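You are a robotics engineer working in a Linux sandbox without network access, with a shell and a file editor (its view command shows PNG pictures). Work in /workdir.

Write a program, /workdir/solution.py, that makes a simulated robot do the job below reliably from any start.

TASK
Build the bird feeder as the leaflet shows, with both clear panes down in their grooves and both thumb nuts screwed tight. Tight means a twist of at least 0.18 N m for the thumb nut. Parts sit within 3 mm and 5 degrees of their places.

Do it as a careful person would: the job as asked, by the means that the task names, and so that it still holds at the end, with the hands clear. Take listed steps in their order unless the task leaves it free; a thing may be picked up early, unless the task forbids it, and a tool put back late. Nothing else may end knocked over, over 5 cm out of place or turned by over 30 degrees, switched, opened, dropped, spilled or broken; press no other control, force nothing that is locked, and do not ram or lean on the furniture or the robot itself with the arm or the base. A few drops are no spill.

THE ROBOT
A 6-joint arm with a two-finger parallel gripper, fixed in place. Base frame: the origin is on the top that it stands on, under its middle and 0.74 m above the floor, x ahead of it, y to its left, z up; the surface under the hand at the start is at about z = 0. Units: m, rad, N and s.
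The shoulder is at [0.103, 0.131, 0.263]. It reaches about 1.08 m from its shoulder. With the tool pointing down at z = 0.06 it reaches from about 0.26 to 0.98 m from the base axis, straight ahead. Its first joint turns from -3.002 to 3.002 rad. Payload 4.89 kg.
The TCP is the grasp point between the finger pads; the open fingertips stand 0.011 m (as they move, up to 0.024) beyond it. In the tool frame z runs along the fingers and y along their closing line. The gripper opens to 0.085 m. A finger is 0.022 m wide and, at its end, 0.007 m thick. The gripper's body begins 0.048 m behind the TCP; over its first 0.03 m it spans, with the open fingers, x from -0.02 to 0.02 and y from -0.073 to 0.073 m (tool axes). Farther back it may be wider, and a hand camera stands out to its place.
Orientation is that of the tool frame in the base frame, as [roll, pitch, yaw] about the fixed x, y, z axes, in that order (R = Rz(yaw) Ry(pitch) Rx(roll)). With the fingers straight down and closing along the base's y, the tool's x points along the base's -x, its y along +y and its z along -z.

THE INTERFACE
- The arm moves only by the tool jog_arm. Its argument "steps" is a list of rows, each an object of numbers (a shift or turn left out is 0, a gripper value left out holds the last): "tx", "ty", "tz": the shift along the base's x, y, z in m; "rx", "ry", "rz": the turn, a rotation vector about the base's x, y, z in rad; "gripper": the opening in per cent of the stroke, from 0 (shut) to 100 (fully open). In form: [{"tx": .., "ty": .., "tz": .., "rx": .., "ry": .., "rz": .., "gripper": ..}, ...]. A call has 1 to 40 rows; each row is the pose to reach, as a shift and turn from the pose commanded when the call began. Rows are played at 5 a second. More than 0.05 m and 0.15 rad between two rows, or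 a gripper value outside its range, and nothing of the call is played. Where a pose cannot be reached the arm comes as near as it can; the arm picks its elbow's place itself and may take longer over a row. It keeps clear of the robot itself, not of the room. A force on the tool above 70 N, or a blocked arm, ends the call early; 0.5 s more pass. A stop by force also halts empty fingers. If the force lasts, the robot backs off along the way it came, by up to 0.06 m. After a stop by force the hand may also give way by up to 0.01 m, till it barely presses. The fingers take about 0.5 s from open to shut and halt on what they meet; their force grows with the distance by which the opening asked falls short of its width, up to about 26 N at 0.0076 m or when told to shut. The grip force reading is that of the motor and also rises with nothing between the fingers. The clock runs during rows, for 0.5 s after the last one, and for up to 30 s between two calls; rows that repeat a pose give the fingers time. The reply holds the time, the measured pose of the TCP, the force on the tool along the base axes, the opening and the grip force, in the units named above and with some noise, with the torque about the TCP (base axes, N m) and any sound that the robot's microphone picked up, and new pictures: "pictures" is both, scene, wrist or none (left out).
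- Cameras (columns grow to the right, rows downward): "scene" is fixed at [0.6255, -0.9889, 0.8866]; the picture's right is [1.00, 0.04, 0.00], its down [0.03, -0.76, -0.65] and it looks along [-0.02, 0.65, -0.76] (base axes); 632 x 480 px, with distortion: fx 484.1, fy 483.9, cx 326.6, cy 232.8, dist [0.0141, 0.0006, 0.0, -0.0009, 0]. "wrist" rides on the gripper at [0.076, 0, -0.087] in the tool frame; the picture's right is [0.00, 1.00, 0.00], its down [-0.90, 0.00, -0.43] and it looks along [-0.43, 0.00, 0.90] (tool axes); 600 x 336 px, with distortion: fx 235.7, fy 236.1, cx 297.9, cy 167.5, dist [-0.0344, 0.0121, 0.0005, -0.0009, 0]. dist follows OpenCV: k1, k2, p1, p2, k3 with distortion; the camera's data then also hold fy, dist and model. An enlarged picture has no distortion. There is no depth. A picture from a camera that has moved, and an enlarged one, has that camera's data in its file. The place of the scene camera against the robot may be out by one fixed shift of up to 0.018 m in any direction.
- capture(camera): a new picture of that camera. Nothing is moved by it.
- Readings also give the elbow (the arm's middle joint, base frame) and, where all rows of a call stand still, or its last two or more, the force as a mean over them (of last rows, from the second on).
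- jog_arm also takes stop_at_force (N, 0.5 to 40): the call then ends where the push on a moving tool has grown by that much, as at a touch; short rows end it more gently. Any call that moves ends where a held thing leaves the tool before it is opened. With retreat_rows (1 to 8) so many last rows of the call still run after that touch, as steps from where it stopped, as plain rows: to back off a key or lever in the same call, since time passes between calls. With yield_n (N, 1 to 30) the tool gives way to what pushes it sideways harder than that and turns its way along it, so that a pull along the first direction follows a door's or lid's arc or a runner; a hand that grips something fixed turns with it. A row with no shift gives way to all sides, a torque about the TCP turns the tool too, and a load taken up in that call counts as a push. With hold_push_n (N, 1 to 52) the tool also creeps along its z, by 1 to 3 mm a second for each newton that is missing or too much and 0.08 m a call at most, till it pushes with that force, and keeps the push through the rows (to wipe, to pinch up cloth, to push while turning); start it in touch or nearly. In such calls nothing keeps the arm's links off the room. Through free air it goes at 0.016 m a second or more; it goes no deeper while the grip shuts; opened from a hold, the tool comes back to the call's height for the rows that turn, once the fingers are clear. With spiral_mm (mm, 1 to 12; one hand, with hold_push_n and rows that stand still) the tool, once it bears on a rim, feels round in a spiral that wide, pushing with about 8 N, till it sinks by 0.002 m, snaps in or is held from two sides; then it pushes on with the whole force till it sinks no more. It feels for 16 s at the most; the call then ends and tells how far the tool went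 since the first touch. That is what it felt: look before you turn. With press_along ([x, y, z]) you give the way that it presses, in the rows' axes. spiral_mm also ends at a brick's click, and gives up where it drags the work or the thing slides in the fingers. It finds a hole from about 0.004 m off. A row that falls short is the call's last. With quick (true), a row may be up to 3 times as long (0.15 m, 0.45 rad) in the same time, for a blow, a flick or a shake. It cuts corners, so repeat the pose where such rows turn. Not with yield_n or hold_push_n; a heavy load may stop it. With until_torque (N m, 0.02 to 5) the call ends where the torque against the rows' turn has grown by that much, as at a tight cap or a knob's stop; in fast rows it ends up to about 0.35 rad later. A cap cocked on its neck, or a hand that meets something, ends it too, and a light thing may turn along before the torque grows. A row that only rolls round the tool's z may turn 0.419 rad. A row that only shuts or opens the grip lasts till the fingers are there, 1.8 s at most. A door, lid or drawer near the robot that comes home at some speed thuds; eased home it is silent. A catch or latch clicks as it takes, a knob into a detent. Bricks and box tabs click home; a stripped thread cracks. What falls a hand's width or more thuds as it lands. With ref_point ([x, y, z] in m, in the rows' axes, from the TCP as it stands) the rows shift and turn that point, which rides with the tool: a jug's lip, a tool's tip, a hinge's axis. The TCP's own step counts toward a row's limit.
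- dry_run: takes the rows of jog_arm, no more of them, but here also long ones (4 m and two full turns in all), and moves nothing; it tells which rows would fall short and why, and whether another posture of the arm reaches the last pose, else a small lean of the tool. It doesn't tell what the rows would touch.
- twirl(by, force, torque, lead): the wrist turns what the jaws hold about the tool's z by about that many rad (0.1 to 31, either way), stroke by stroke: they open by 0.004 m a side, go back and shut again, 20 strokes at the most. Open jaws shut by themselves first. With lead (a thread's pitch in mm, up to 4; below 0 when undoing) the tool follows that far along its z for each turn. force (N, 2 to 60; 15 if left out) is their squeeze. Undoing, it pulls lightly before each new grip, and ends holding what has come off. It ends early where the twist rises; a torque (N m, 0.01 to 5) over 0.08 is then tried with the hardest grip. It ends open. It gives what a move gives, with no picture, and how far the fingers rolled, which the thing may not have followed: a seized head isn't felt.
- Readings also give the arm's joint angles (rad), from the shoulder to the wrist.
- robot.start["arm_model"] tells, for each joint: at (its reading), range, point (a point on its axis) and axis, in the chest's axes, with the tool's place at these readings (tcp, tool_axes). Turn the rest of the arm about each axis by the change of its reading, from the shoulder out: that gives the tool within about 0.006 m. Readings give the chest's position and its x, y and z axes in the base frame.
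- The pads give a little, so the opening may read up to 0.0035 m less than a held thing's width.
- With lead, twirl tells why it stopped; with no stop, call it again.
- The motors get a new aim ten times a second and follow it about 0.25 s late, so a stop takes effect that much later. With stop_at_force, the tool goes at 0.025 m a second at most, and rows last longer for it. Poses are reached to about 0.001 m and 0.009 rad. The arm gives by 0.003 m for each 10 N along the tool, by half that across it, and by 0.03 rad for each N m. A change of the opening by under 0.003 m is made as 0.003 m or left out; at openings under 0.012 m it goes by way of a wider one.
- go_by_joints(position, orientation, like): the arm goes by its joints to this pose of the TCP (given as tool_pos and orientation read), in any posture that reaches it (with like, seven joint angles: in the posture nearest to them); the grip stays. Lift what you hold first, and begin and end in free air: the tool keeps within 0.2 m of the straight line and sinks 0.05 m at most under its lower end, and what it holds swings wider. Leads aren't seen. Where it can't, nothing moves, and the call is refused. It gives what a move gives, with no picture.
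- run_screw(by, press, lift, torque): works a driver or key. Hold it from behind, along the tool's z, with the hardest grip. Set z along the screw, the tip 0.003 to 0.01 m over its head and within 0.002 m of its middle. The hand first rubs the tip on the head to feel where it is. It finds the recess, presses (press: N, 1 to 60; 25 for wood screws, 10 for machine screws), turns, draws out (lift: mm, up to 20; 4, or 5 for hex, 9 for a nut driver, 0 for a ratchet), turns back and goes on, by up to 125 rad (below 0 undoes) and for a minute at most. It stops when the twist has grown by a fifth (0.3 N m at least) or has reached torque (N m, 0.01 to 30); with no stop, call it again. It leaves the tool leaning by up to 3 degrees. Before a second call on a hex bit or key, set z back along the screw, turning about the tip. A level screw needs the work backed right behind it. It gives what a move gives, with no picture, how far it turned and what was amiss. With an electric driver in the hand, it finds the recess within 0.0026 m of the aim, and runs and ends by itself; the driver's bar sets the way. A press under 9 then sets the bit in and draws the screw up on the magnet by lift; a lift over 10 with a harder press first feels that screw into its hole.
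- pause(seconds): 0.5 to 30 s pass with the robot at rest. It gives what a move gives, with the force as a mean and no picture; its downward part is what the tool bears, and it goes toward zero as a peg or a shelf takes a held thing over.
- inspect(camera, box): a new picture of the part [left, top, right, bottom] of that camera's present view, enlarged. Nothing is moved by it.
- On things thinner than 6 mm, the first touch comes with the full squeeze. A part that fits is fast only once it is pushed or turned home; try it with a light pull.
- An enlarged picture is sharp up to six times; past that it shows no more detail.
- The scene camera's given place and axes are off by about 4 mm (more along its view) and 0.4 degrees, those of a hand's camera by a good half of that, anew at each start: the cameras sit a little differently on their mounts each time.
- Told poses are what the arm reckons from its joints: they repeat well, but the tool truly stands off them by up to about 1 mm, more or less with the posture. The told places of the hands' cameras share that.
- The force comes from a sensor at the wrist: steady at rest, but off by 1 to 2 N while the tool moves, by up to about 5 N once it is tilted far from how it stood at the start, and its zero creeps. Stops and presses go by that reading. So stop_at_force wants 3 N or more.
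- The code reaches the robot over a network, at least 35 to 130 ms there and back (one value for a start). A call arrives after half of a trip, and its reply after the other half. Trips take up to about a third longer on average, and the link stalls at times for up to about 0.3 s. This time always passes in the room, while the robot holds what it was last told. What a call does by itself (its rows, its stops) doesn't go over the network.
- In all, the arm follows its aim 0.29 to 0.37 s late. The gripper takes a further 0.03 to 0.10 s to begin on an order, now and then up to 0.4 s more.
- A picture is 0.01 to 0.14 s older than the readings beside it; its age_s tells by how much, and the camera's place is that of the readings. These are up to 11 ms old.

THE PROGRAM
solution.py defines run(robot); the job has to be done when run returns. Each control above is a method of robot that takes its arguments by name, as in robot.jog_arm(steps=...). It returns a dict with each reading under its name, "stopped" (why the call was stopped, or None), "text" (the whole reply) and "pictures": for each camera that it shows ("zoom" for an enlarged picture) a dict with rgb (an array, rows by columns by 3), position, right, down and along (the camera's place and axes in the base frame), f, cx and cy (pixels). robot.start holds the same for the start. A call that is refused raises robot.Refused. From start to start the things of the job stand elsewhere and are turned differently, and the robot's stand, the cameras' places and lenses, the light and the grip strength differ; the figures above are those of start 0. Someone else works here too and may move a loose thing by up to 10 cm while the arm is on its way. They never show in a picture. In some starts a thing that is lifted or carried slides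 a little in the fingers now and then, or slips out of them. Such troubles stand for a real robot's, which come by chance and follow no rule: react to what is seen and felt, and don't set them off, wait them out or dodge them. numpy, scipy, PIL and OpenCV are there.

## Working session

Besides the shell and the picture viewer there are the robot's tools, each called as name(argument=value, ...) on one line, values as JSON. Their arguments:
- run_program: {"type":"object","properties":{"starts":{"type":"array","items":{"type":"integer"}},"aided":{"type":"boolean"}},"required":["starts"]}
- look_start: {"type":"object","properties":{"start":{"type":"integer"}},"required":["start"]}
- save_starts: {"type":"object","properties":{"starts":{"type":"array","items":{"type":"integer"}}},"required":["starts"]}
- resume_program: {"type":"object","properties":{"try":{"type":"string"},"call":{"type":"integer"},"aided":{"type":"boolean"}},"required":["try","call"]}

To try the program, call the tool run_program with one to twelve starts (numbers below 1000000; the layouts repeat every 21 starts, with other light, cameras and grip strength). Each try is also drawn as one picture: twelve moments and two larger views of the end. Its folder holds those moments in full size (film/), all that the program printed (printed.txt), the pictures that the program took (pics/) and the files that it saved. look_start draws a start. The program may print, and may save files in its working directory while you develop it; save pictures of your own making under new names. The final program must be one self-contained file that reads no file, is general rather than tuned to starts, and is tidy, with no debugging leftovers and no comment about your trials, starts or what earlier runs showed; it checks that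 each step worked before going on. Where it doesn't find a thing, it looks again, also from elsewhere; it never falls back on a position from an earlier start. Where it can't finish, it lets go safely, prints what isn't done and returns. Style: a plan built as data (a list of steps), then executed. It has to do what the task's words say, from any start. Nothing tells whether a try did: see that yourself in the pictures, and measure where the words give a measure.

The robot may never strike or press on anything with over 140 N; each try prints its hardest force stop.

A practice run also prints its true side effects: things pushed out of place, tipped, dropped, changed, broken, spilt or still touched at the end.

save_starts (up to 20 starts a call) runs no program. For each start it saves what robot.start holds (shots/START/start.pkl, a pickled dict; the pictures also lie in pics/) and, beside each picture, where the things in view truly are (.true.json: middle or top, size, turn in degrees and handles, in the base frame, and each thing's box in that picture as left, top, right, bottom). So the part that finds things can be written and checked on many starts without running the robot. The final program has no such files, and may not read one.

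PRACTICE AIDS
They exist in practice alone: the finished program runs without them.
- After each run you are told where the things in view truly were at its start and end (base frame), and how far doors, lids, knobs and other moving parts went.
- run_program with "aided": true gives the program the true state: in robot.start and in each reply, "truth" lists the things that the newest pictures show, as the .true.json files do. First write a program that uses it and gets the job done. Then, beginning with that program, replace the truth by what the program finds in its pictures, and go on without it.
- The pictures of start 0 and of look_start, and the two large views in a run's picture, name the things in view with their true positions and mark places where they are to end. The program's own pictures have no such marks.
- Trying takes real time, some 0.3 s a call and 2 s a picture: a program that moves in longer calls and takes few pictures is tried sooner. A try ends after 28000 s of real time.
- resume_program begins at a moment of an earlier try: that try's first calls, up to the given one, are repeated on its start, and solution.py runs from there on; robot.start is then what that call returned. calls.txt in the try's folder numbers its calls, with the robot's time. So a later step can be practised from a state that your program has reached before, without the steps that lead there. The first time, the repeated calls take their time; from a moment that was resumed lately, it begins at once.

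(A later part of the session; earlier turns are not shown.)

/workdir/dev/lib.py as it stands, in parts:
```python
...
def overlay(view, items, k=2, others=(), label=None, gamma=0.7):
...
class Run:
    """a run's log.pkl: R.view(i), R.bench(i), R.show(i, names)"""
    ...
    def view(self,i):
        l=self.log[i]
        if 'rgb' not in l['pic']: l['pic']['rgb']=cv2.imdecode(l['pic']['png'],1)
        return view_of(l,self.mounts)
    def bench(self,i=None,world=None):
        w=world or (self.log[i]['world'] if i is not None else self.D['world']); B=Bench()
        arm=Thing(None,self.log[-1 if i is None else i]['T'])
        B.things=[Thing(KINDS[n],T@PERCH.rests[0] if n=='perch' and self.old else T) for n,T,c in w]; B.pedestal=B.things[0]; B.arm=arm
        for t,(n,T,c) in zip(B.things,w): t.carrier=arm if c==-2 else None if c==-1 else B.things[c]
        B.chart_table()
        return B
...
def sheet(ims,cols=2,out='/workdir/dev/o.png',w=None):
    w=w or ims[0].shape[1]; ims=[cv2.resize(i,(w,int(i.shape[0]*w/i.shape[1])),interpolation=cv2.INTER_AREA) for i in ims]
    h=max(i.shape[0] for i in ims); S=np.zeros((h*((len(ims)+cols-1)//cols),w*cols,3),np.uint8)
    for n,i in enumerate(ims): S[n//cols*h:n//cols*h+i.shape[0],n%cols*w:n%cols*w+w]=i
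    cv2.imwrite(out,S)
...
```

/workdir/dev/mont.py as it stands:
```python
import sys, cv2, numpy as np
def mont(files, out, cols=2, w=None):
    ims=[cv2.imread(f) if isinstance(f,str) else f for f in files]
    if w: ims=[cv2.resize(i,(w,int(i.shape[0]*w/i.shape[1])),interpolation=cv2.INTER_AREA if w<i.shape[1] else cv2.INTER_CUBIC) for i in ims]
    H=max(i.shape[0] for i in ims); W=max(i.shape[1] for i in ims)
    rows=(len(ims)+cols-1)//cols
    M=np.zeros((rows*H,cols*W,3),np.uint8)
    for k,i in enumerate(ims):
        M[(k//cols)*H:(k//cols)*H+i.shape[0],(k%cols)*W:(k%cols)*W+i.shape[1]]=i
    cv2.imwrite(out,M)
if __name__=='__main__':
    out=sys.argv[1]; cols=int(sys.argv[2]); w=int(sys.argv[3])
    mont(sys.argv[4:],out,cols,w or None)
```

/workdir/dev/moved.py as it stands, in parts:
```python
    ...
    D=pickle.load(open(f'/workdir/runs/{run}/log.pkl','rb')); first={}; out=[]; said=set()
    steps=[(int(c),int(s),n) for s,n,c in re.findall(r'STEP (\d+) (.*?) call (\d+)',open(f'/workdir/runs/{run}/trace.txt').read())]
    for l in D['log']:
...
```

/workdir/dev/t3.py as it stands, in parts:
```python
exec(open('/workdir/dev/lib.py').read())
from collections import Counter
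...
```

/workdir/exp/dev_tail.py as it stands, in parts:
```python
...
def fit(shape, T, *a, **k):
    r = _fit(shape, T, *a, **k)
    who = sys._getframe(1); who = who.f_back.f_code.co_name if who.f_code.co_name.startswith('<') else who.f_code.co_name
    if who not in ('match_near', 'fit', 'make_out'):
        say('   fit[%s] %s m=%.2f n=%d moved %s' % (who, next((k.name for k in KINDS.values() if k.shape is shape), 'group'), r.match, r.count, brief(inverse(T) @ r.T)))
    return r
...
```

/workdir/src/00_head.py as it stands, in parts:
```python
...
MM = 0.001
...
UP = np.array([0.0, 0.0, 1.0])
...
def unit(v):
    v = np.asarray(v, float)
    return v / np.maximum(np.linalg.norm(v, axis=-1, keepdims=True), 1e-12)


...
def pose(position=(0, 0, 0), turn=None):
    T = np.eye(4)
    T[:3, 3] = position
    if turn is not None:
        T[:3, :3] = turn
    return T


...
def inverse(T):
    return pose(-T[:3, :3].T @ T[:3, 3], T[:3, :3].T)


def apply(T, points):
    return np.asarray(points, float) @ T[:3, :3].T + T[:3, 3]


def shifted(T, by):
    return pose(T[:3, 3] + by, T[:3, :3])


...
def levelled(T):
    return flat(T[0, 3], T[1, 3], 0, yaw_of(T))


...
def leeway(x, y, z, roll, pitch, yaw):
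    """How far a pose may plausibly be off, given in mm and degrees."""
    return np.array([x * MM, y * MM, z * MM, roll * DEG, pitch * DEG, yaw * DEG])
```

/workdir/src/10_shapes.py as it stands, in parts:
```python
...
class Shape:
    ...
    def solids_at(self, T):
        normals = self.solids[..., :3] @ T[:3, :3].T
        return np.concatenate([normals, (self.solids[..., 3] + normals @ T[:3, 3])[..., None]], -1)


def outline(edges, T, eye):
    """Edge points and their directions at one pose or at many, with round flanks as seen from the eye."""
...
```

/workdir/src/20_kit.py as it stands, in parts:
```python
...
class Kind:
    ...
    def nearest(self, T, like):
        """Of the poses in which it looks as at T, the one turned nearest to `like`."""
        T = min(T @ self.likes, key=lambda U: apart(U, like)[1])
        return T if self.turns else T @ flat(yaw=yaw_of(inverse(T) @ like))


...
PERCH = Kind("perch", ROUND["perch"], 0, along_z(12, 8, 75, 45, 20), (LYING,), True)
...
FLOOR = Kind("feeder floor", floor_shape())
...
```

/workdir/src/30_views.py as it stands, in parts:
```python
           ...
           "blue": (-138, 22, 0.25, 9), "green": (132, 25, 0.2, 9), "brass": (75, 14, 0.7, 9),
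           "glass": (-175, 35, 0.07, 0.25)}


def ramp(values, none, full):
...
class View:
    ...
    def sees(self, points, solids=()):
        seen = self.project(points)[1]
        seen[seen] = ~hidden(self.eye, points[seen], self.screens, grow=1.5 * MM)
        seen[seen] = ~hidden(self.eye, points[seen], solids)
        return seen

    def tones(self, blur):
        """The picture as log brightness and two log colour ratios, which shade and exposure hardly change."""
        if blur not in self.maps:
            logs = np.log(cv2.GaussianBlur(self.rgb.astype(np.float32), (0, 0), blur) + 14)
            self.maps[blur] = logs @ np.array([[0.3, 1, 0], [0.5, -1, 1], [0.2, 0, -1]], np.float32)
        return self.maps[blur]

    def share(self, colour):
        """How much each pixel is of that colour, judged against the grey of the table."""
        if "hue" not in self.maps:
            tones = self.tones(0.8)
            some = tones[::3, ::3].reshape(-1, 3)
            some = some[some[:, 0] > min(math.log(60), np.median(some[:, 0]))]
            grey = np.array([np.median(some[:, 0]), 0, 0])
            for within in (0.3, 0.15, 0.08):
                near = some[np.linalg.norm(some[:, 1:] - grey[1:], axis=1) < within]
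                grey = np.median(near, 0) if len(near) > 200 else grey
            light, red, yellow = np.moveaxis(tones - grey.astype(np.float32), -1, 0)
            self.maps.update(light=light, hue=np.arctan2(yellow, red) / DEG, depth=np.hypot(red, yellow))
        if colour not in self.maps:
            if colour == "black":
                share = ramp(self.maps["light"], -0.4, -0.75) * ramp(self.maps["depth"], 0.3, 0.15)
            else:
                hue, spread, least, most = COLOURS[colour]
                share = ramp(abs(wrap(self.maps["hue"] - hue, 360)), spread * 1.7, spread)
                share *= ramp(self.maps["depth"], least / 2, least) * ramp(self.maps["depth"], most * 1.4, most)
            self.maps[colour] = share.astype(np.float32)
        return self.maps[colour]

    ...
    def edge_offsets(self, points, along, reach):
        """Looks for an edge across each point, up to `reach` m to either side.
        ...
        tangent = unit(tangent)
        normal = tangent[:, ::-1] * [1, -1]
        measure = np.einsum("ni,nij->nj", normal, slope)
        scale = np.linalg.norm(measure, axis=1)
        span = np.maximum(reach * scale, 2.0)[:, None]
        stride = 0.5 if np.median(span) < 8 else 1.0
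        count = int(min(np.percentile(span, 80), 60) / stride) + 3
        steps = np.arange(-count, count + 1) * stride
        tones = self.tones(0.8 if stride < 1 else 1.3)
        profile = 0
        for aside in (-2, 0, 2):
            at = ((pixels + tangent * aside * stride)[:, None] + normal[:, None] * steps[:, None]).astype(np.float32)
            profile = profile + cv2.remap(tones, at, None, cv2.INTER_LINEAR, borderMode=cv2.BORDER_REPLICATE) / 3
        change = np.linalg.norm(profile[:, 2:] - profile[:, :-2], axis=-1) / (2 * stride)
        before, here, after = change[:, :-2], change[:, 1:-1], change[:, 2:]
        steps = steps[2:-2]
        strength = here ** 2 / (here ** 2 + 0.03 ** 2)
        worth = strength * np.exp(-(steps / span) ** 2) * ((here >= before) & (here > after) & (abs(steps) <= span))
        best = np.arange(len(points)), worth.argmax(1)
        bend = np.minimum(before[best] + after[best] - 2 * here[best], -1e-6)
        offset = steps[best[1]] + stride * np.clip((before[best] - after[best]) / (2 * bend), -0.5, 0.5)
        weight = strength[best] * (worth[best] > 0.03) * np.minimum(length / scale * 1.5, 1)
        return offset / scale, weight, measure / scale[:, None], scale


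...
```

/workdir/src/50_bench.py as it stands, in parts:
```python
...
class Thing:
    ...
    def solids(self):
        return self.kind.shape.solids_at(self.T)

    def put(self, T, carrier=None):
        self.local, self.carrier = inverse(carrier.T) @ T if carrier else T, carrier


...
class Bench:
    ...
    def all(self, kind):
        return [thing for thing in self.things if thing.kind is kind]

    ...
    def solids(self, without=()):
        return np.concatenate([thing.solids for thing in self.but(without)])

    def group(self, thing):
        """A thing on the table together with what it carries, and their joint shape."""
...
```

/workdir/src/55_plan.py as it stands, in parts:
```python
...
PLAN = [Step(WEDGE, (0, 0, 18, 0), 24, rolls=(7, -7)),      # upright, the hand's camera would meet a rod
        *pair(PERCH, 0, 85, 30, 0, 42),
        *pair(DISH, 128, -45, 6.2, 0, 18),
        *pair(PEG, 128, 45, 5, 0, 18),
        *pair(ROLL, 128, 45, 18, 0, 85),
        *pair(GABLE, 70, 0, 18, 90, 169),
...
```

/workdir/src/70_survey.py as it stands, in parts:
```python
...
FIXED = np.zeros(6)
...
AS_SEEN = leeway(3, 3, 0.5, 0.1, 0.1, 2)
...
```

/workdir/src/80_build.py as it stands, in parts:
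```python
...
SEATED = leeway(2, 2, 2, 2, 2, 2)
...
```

View /workdir/dev/o.png

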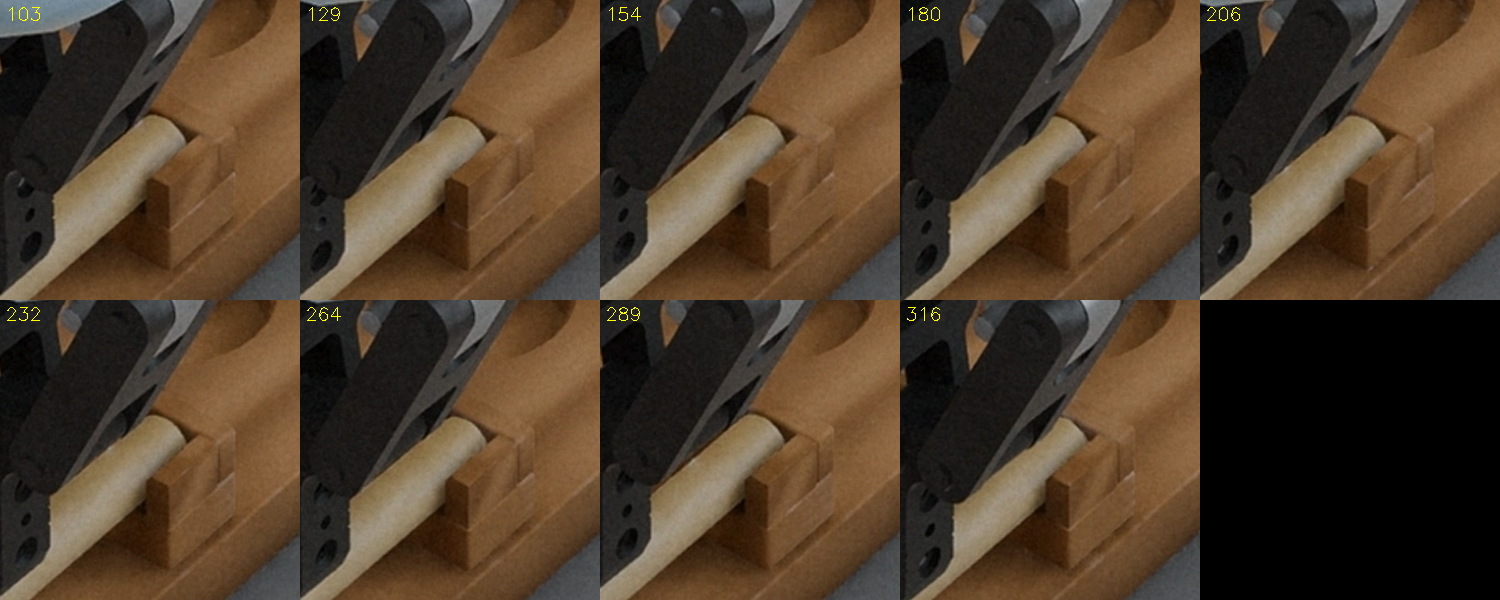

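```bash
cd /workdir; cat > dev/t4.py <<'EOF'
exec(open('/workdir/dev/lib.py').read())
R=Run('019_start19'); k=43
B=R.bench(k); F=B.all(FLOOR)[0]; part=[p for p in B.all(PERCH) if not p.carrier][0]
V=[R.view(k),R.view(k+1)]; seen=fit(FLOOR.shape,F.T,V,AS_SEEN,4*MM,B.solids([F])).T; F.put(levelled(seen))
v=R.view(k+2); v.mount=copy.copy(v.mount); th,sh=B.group(F); fit(sh,seen,[v],FIXED,3*MM,B.solids(th),mount=v.mount,play=leeway(0,0,0,.1,.1,.02)); V.append(v)
seat=PERCH.nearest(seen@PLAN[2].seat,part.T); others=B.solids([part]); ims=[]
for rise in (0,6,12):
    T=shifted(seat,UP*rise*MM); f=fit(PERCH.shape,T,V,SEATED,3.5*MM,others,pose(apply(T,PERCH.shape.middle)))
    print(rise,f.match,f.count,apply(inverse(seen)@f.T,[(0,0,0),(0,0,.15)])*1000)
    if rise<7: ims+=[overlay(v,[(PERCH.shape,f.T)],2,others) for v in V[1:]]
for v in V:
    P,D=outline(PERCH.shape.edges,seat,v.eye); s=v.sees(P,np.concatenate([PERCH.shape.solids_at(seat),others])); o,w,m,sc=v.edge_offsets(P[s],D[s],1.5*MM)
    r=PERCH.shape.edges[s,6]; L=apply(inverse(seat),P[s]); out=np.sum(unit((L*[1,1,0])@seat[:3,:3].T)*m,1)
    print('px/mm %.1f'%(sc.mean()/1000),[ '%.2f(%d)'%(np.median((o*np.sign(out))[q&(w>.1)])*1000,(q&(w>.1)).sum()) for q in (r>0,r<0)])
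sheet(ims,2,w=800)
EOF
python3 dev/t4.py
```

```text
0 0.8121019108280255 314 [[ 74.61 -85.62  35.32]
 [-75.38 -84.56  35.66]]
6 0.8986928104575164 306 [[ 74.55 -84.74  43.44]
 [-75.42 -84.65  40.59]]
12 0.8164556962025317 316 [[ 74.51 -84.73  47.35]
 [-75.49 -84.57  47.42]]
px/mm 1.6 ['0.71(49)', '0.26(49)']
px/mm 2.1 ['0.69(49)', '0.11(49)']
px/mm 3.2 ['0.10(27)', '0.53(33)']
```

View /workdir/dev/o.png

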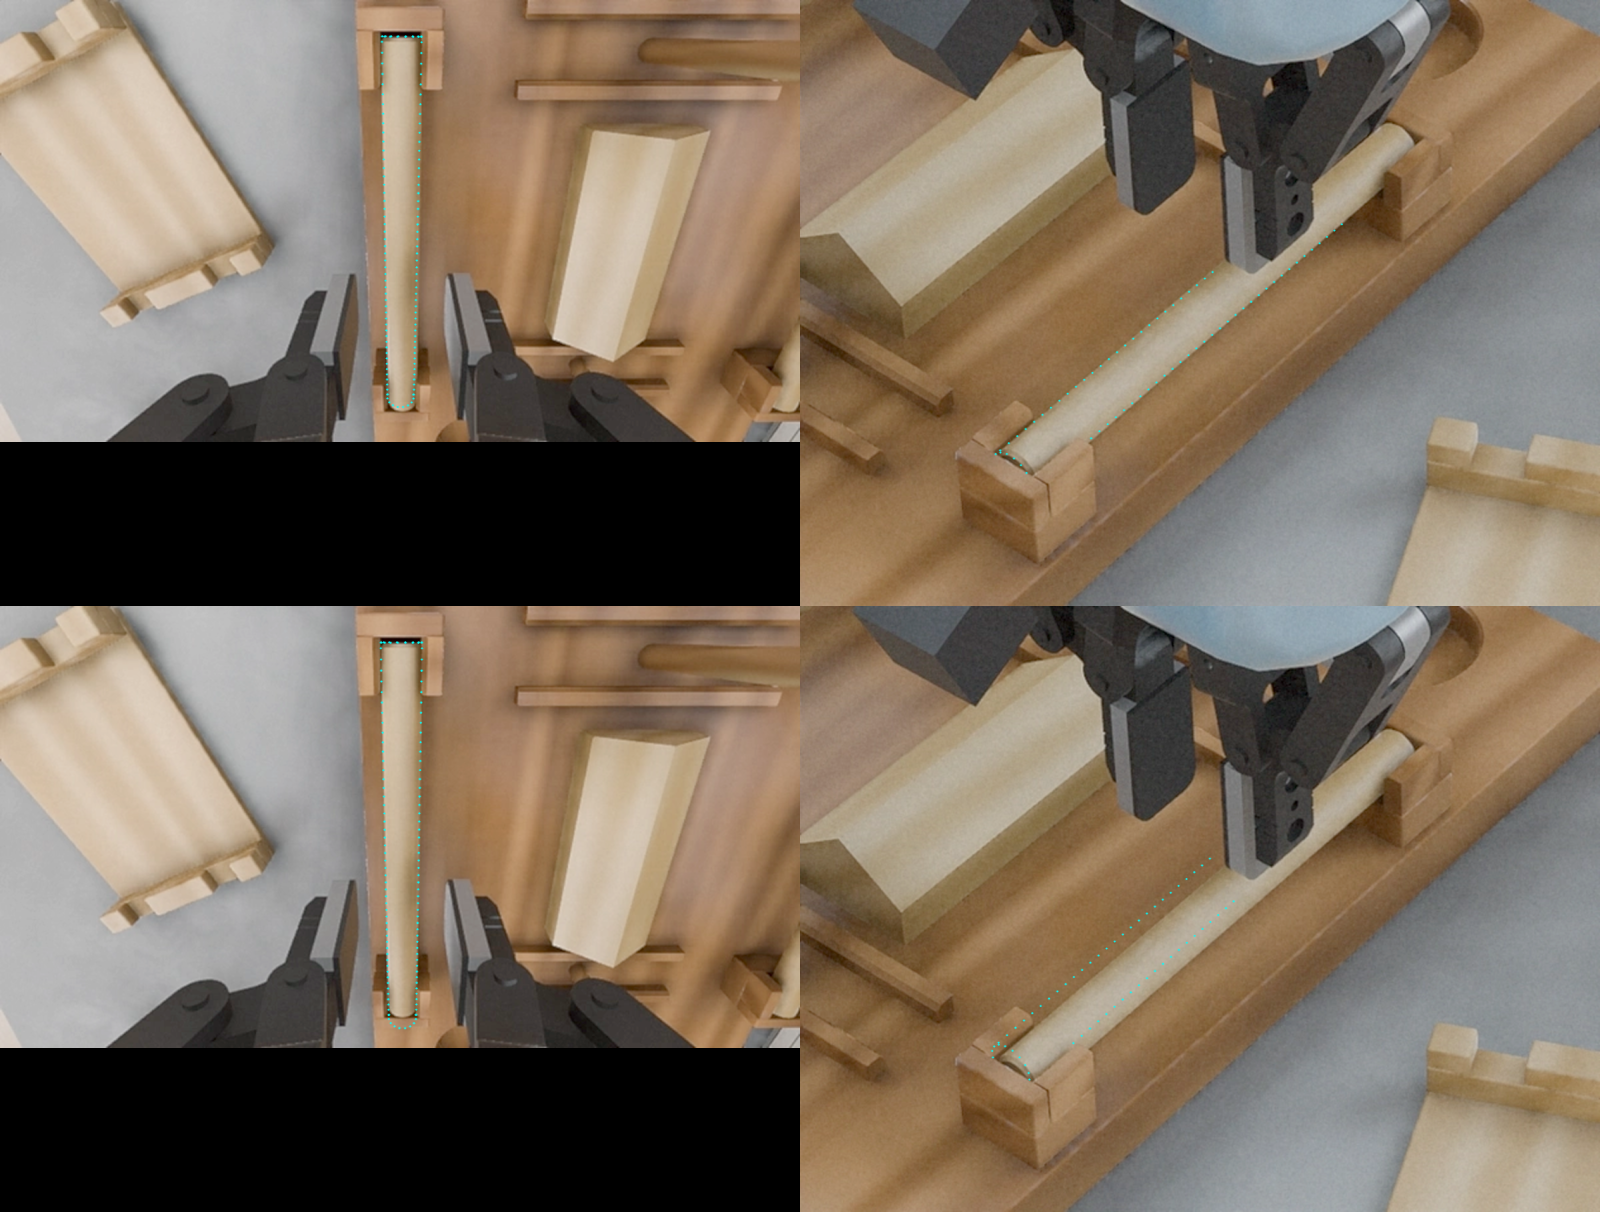

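```bash
cd /workdir; cat > dev/cases.py <<'EOF'
"""Collects check-time cases (seated part, three views) from runs into dev/cases.pkl"""
exec(open('/workdir/dev/lib.py').read())
import re
def checks(run):
    R=Run(run); text=open(f'/workdir/runs/{run}/trace.txt').read()
    for s in text.split('STEP ')[1:]:
        n=int(s.split()[0]); blocks=s.split('> check')[1:]
        if not blocks: continue
        k=[int(x) for x in re.findall(r'pic (\d+)',blocks[-1])[:3]]
        B=R.bench(k[0]); F=B.all(FLOOR)[0]; step=PLAN[n]
        part=min([p for p in B.all(step.kind)],key=lambda p:math.dist(p.place,apply(F.T@step.seat,step.kind.shape.middle)))
        V=[R.view(k[0]),R.view(k[1])]; seen=fit(FLOOR.shape,F.T,V,AS_SEEN,4*MM,B.solids([F])).T; F.put(levelled(seen))
        v=R.view(k[2]); v.mount=copy.copy(v.mount); th,sh=B.group(F); fit(sh,seen,[v],FIXED,3*MM,B.solids(th),mount=v.mount,play=leeway(0,0,0,.1,.1,.02)); V.append(v)
        yield n,step,B,part,seen,V
        for i in k: R.log[i]['pic'].pop('rgb',None)
EOF
cat > dev/t5.py <<'EOF'
exec(open('/workdir/dev/cases.py').read())
for run in sys.argv[1:]:
  print(run)
  for n,step,B,part,seen,V in checks(run):
    if n not in (1,3,5,7,9,11,14,16): continue
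    S=step.kind.shape; seat=step.kind.nearest(seen@step.seat,part.T); others=B.solids([part]); line=''
    T=fit(S,seat,V,SEATED/4,2*MM,others,pose(apply(seat,S.middle))).T
    for v in V:
        P,D=outline(S.edges,T,v.eye); s=v.sees(P,np.concatenate([S.solids_at(T),others]))
        if s.sum()<10: line+=' | -'; continue
        o,w,m,sc=v.edge_offsets(P[s],D[s],.8*MM); o2,w2,_,_=v.edge_offsets(P[s]+np.array([.004,.004,.005]),D[s],.8*MM)
        o,w,m,sc=v.edge_offsets(P[s],D[s],1.2*MM)
        r=S.edges[s,6]; L=apply(inverse(T),P[s]); out=np.sum(unit((L*[1,1,0])@T[:3,:3].T)*m,1); q=(r!=0)&(w>.2)
        bias=np.mean([np.median((o*np.sign(out))[q&z]) if (q&z).sum()>2 else np.nan for z in (r>0,r<0)])
        line+=' | %.1fpx w %.2f %.2f false %.2f %.2f %.2f b %5.2f'%(sc.mean()/1000,*np.percentile(w,[20,50]),*np.percentile(w2,[30,50,75]),bias*1000)
    print('%-6s'%step.kind.name[-6:],line)
EOF
python3 dev/t5.py 019_start19 019_start1 019_start5 2>&1 | grep -v Warn
```

```text
019_start19
perch   | 1.6px w 0.96 0.99 false 0.00 0.00 0.64 b  0.53 | 2.1px w 0.78 0.99 false 0.00 0.00 0.31 b  0.12 | 3.0px w 0.88 0.95 false 0.13 0.27 0.63 b  0.09
r dish  | 1.6px w 0.88 0.96 false 0.16 0.60 0.90 b  0.38 | 5.7px w 0.88 0.95 false 0.15 0.27 0.78 b  0.22 | 2.9px w 0.94 0.97 false 0.17 0.37 0.56 b  0.31
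et peg  | 1.4px w 0.57 0.67 false 0.14 0.19 0.31 b -0.54 | 7.3px w 0.53 0.64 false 0.07 0.13 0.30 b -0.09 | 2.8px w 0.95 0.99 false 0.28 0.62 0.74 b   nan
t roll  | 1.5px w 0.64 0.92 false 0.20 0.49 0.79 b  0.07 | 5.1px w 0.65 0.94 false 0.13 0.29 0.77 b -0.01 | 2.8px w 0.86 0.92 false 0.28 0.47 0.78 b -0.11
gable   | 1.4px w 0.21 0.44 false 0.13 0.42 0.93 b   nan | 2.9px w 0.21 0.53 false 0.10 0.35 0.94 b   nan | 3.0px w 0.84 0.97 false 0.12 0.37 0.62 b   nan
pane    | 1.4px w 0.98 0.99 false 0.18 0.36 0.60 b   nan | 2.1px w 0.98 0.98 false 0.14 0.25 0.35 b   nan | 3.1px w 0.50 0.87 false 0.12 0.23 0.81 b   nan
washer  | 1.5px w 0.91 0.99 false 0.37 0.52 0.94 b -0.34 | 9.1px w 0.73 0.96 false 0.12 0.36 0.88 b  0.00 | 3.2px w 0.87 0.96 false 0.27 0.45 0.68 b -0.17
mb nut  | 1.5px w 0.97 0.98 false 0.15 0.69 0.97 b  0.13 | 8.8px w 0.86 0.97 false 0.20 0.35 0.80 b  0.16 | 3.2px w 0.90 0.98 false 0.18 0.44 0.81 b -0.02
019_start1
perch   | 1.6px w 0.96 0.99 false 0.00 0.73 0.96 b  0.40 | 2.1px w 0.97 0.99 false 0.07 0.64 0.96 b  0.36 | 2.5px w 0.93 0.96 false 0.22 0.36 0.52 b  0.27
r dish  | 1.5px w 0.96 0.98 false 0.31 0.74 0.97 b  0.18 | 5.7px w 0.92 0.97 false 0.20 0.37 0.90 b  0.16 | 2.8px w 0.91 0.97 false 0.15 0.24 0.45 b   nan
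et peg  | 1.4px w 0.57 0.66 false 0.00 0.16 0.31 b -0.41 | 7.4px w 0.54 0.62 false 0.06 0.12 0.29 b -0.08 | 2.7px w 0.88 0.90 false 0.11 0.22 0.43 b -0.19
t roll  | 1.5px w 0.65 0.93 false 0.19 0.50 0.83 b  0.07 | 5.1px w 0.65 0.94 false 0.14 0.34 0.69 b -0.00 | 2.7px w 0.76 0.90 false 0.12 0.29 0.82 b -0.18
gable   | 1.4px w 0.21 0.55 false 0.21 0.31 0.97 b   nan | 2.9px w 0.21 0.55 false 0.03 0.13 0.93 b   nan | 2.8px w 0.67 0.81 false 0.16 0.32 0.63 b   nan
pane    | 1.4px w 0.97 0.98 false 0.32 0.56 0.98 b   nan | 2.1px w 0.97 0.98 false 0.19 0.41 0.98 b   nan | 2.6px w 0.87 0.98 false 0.00 0.04 0.17 b   nan
washer  | 1.5px w 0.79 0.99 false 0.50 0.69 0.97 b -0.31 | 9.1px w 0.69 0.98 false 0.15 0.30 0.75 b -0.09 | 2.9px w 0.92 0.99 false 0.19 0.44 0.83 b   nan
mb nut  | 1.5px w 0.98 0.99 false 0.27 0.60 0.91 b -0.11 | 8.8px w 0.92 0.97 false 0.10 0.16 0.65 b  0.09 | 2.9px w 0.98 0.99 false 0.00 0.13 0.86 b -0.44
019_start5
perch   | 1.5px w 0.97 0.98 false 0.70 0.93 0.98 b  0.54 | 2.1px w 0.98 0.99 false 0.36 0.78 0.98 b  0.42 | 2.9px w 0.90 0.96 false 0.00 0.12 0.47 b  0.21
r dish  | 1.6px w 0.93 0.96 false 0.05 0.21 0.92 b  0.49 | 5.7px w 0.91 0.95 false 0.14 0.32 0.66 b  0.29 | 2.8px w 0.81 0.94 false 0.22 0.40 0.67 b  0.32
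et peg  | 1.4px w 0.58 0.68 false 0.14 0.61 0.69 b -0.51 | 7.0px w 0.54 0.65 false 0.10 0.34 0.58 b -0.07 | 2.8px w 0.88 0.95 false 0.09 0.37 0.83 b -0.06
t roll  | 1.5px w 0.65 0.90 false 0.14 0.56 0.76 b  0.11 | 5.1px w 0.67 0.92 false 0.14 0.62 0.82 b  0.01 | 2.8px w 0.76 0.90 false 0.16 0.57 0.86 b -0.12
gable   | 1.4px w 0.21 0.43 false 0.05 0.15 0.46 b   nan | 2.9px w 0.22 0.52 false 0.04 0.11 0.33 b   nan | 2.9px w 0.81 0.96 false 0.09 0.19 0.41 b   nan
pane    | 1.4px w 0.97 0.98 false 0.95 0.97 0.98 b   nan | 2.1px w 0.97 0.98 false 0.00 0.32 0.98 b   nan | 3.0px w 0.60 0.92 false 0.13 0.57 0.94 b   nan
washer  | 1.5px w 0.92 0.98 false 0.32 0.77 0.96 b -0.15 | 9.0px w 0.74 0.96 false 0.25 0.41 0.65 b  0.02 | 3.0px w 0.74 0.92 false 0.31 0.59 0.82 b -0.13
mb nut  | 1.5px w 0.81 0.99 false 0.00 0.30 0.95 b -0.05 | 8.6px w 0.87 0.97 false 0.14 0.48 0.72 b -0.15 | 3.0px w 0.74 0.98 false 0.11 0.27 0.76 b -0.05
```

```bash
cd /workdir; cp -r src src_019; cat > dev/sub.py <<'EOF'
def sub(f,a,b):
    f='/workdir/src/'+f; s=open(f).read(); assert s.count(a)==1,(f,a[:60],s.count(a)); open(f,'w').write(s.replace(a,b))
EOF
python3 - <<'EOF'
exec(open('/workdir/dev/sub.py').read())
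sub('30_views.py','''           "glass": (-175, 35, 0.07, 0.25)}
''','''           "glass": (-175, 35, 0.07, 0.25)}
TONES = np.array([[0.3, 1, 0], [0.5, -1, 1], [0.2, 0, -1]], np.float32)     # brightness and two colour differences
''')
sub('30_views.py','''    def tones(self, blur):
        """The picture as log brightness and two log colour ratios, which shade and exposure hardly change."""
        if blur not in self.maps:
            logs = np.log(cv2.GaussianBlur(self.rgb.astype(np.float32), (0, 0), blur) + 14)
            self.maps[blur] = logs @ np.array([[0.3, 1, 0], [0.5, -1, 1], [0.2, 0, -1]], np.float32)
        return self.maps[blur]
''','''    def blurred(self, blur):
        if blur not in self.maps:
            self.maps[blur] = cv2.GaussianBlur(self.rgb.astype(np.float32), (0, 0), blur) + 14
        return self.maps[blur]

    def tones(self):
        """The picture as log brightness and two log colour ratios, which shade and exposure hardly change."""
        return np.log(self.blurred(0.8)) @ TONES
''')
s=open('/workdir/src/30_views.py').read().replace('self.tones(0.8)\n','self.tones()\n'); open('/workdir/src/30_views.py','w').write(s)
sub('30_views.py','''        tones = self.tones(0.8 if stride < 1 else 1.3)
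        profile = 0
        for aside in (-2, 0, 2):
            at = ((pixels + tangent * aside * stride)[:, None] + normal[:, None] * steps[:, None]).astype(np.float32)
            profile = profile + cv2.remap(tones, at, None, cv2.INTER_LINEAR, borderMode=cv2.BORDER_REPLICATE) / 3
        change = np.linalg.norm(profile[:, 2:] - profile[:, :-2], axis=-1) / (2 * stride)
        before, here, after = change[:, :-2], change[:, 1:-1], change[:, 2:]
        steps = steps[2:-2]
        strength = here ** 2 / (here ** 2 + 0.03 ** 2)
''','''        picture, profile = self.blurred(0.8 if stride < 1 else 1.3), 0
        for aside in (-2, 0, 2):
            at = ((pixels + tangent * aside)[:, None] + normal[:, None] * steps[:, None]).astype(np.float32)
            profile = profile + cv2.remap(picture, at, None, cv2.INTER_LINEAR, borderMode=cv2.BORDER_REPLICATE)
        rises = (profile[:, 2:] - profile[:, :-2]) / (2 * stride)
        change = np.linalg.norm(rises / profile.mean(1, keepdims=True) @ TONES, axis=-1)
        contrast = np.linalg.norm(rises[:, 1:-1] / profile[:, 2:-2] @ TONES, axis=-1)
        before, here, after = change[:, :-2], change[:, 1:-1], change[:, 2:]
        steps, strength = steps[2:-2], contrast ** 2 / (contrast ** 2 + 0.03 ** 2)
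''')
EOF
python3 dev/t5.py 019_start19 019_start5 2>&1 | grep -v Warn
```

```text
019_start19
perch   | 1.6px w 0.95 0.99 false 0.00 0.15 0.95 b  0.37 | 2.1px w 0.96 0.99 false 0.00 0.00 0.53 b  0.25 | 3.0px w 0.88 0.95 false 0.12 0.22 0.56 b -0.01
r dish  | 1.6px w 0.87 0.96 false 0.08 0.53 0.85 b -0.03 | 5.7px w 0.88 0.95 false 0.13 0.22 0.76 b  0.19 | 2.9px w 0.94 0.97 false 0.14 0.29 0.54 b  0.10
et peg  | 1.4px w 0.57 0.66 false 0.11 0.19 0.33 b -0.24 | 7.3px w 0.52 0.64 false 0.05 0.11 0.25 b -0.04 | 2.8px w 0.95 0.99 false 0.28 0.56 0.69 b   nan
t roll  | 1.5px w 0.62 0.92 false 0.21 0.45 0.75 b -0.04 | 5.1px w 0.65 0.93 false 0.12 0.26 0.73 b -0.03 | 2.8px w 0.85 0.93 false 0.29 0.50 0.75 b -0.18
gable   | 1.4px w 0.21 0.44 false 0.11 0.40 0.93 b   nan | 2.9px w 0.21 0.53 false 0.10 0.35 0.93 b   nan | 3.0px w 0.84 0.97 false 0.10 0.30 0.59 b   nan
pane    | 1.4px w 0.98 0.98 false 0.11 0.32 0.55 b   nan | 2.1px w 0.98 0.98 false 0.14 0.22 0.32 b   nan | 3.1px w 0.49 0.84 false 0.09 0.18 0.63 b   nan
washer  | 1.5px w 0.87 0.98 false 0.31 0.48 0.92 b -0.16 | 9.1px w 0.72 0.95 false 0.09 0.24 0.82 b  0.04 | 3.2px w 0.87 0.95 false 0.17 0.40 0.60 b -0.06
mb nut  | 1.5px w 0.97 0.98 false 0.17 0.74 0.97 b  0.32 | 8.8px w 0.86 0.96 false 0.18 0.32 0.80 b -0.04 | 3.2px w 0.90 0.98 false 0.20 0.46 0.82 b  0.12
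019_start5
perch   | 1.5px w 0.97 0.98 false 0.86 0.98 0.99 b  0.36 | 2.1px w 0.98 0.99 false 0.47 0.95 0.98 b  0.31 | 2.9px w 0.91 0.96 false 0.08 0.18 0.61 b  0.16
r dish  | 1.6px w 0.93 0.96 false 0.07 0.35 0.93 b  0.18 | 5.7px w 0.90 0.95 false 0.11 0.28 0.65 b  0.12 | 2.8px w 0.81 0.95 false 0.16 0.30 0.58 b  0.19
et peg  | 1.4px w 0.58 0.68 false 0.23 0.62 0.70 b -0.30 | 7.1px w 0.54 0.65 false 0.09 0.36 0.62 b -0.02 | 2.8px w 0.87 0.95 false 0.16 0.45 0.87 b  0.03
t roll  | 1.5px w 0.64 0.90 false 0.06 0.48 0.72 b -0.03 | 5.1px w 0.67 0.91 false 0.10 0.59 0.79 b -0.03 | 2.8px w 0.75 0.89 false 0.18 0.60 0.84 b -0.16
gable   | 1.4px w 0.21 0.45 false 0.03 0.14 0.44 b   nan | 2.9px w 0.22 0.52 false 0.04 0.11 0.34 b   nan | 2.9px w 0.80 0.96 false 0.08 0.17 0.44 b   nan
pane    | 1.4px w 0.96 0.98 false 0.97 0.98 0.98 b   nan | 2.1px w 0.97 0.98 false 0.00 0.00 0.98 b   nan | 3.0px w 0.59 0.92 false 0.11 0.48 0.90 b   nan
washer  | 1.5px w 0.86 0.98 false 0.26 0.77 0.95 b  0.04 | 9.0px w 0.74 0.95 false 0.18 0.34 0.63 b  0.06 | 3.0px w 0.74 0.91 false 0.27 0.50 0.78 b -0.01
mb nut  | 1.5px w 0.73 0.98 false 0.00 0.28 0.96 b  0.06 | 8.6px w 0.84 0.96 false 0.13 0.41 0.64 b  0.04 | 3.0px w 0.77 0.98 false 0.08 0.20 0.67 b  0.21
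```

```bash
cd /workdir; wc -l src/*.py; ls
```

```text
   127 src/00_head.py
   183 src/10_shapes.py
   158 src/20_kit.py
   231 src/30_views.py
   165 src/35_search.py
    93 src/40_body.py
    92 src/45_arm.py
   148 src/50_bench.py
    51 src/55_plan.py
    67 src/60_routes.py
   170 src/65_grips.py
   281 src/70_survey.py
   296 src/80_build.py
  2062 total
dev
exp
pics
runs
shots
solution.py
src
src_019
src_v1
start0
```

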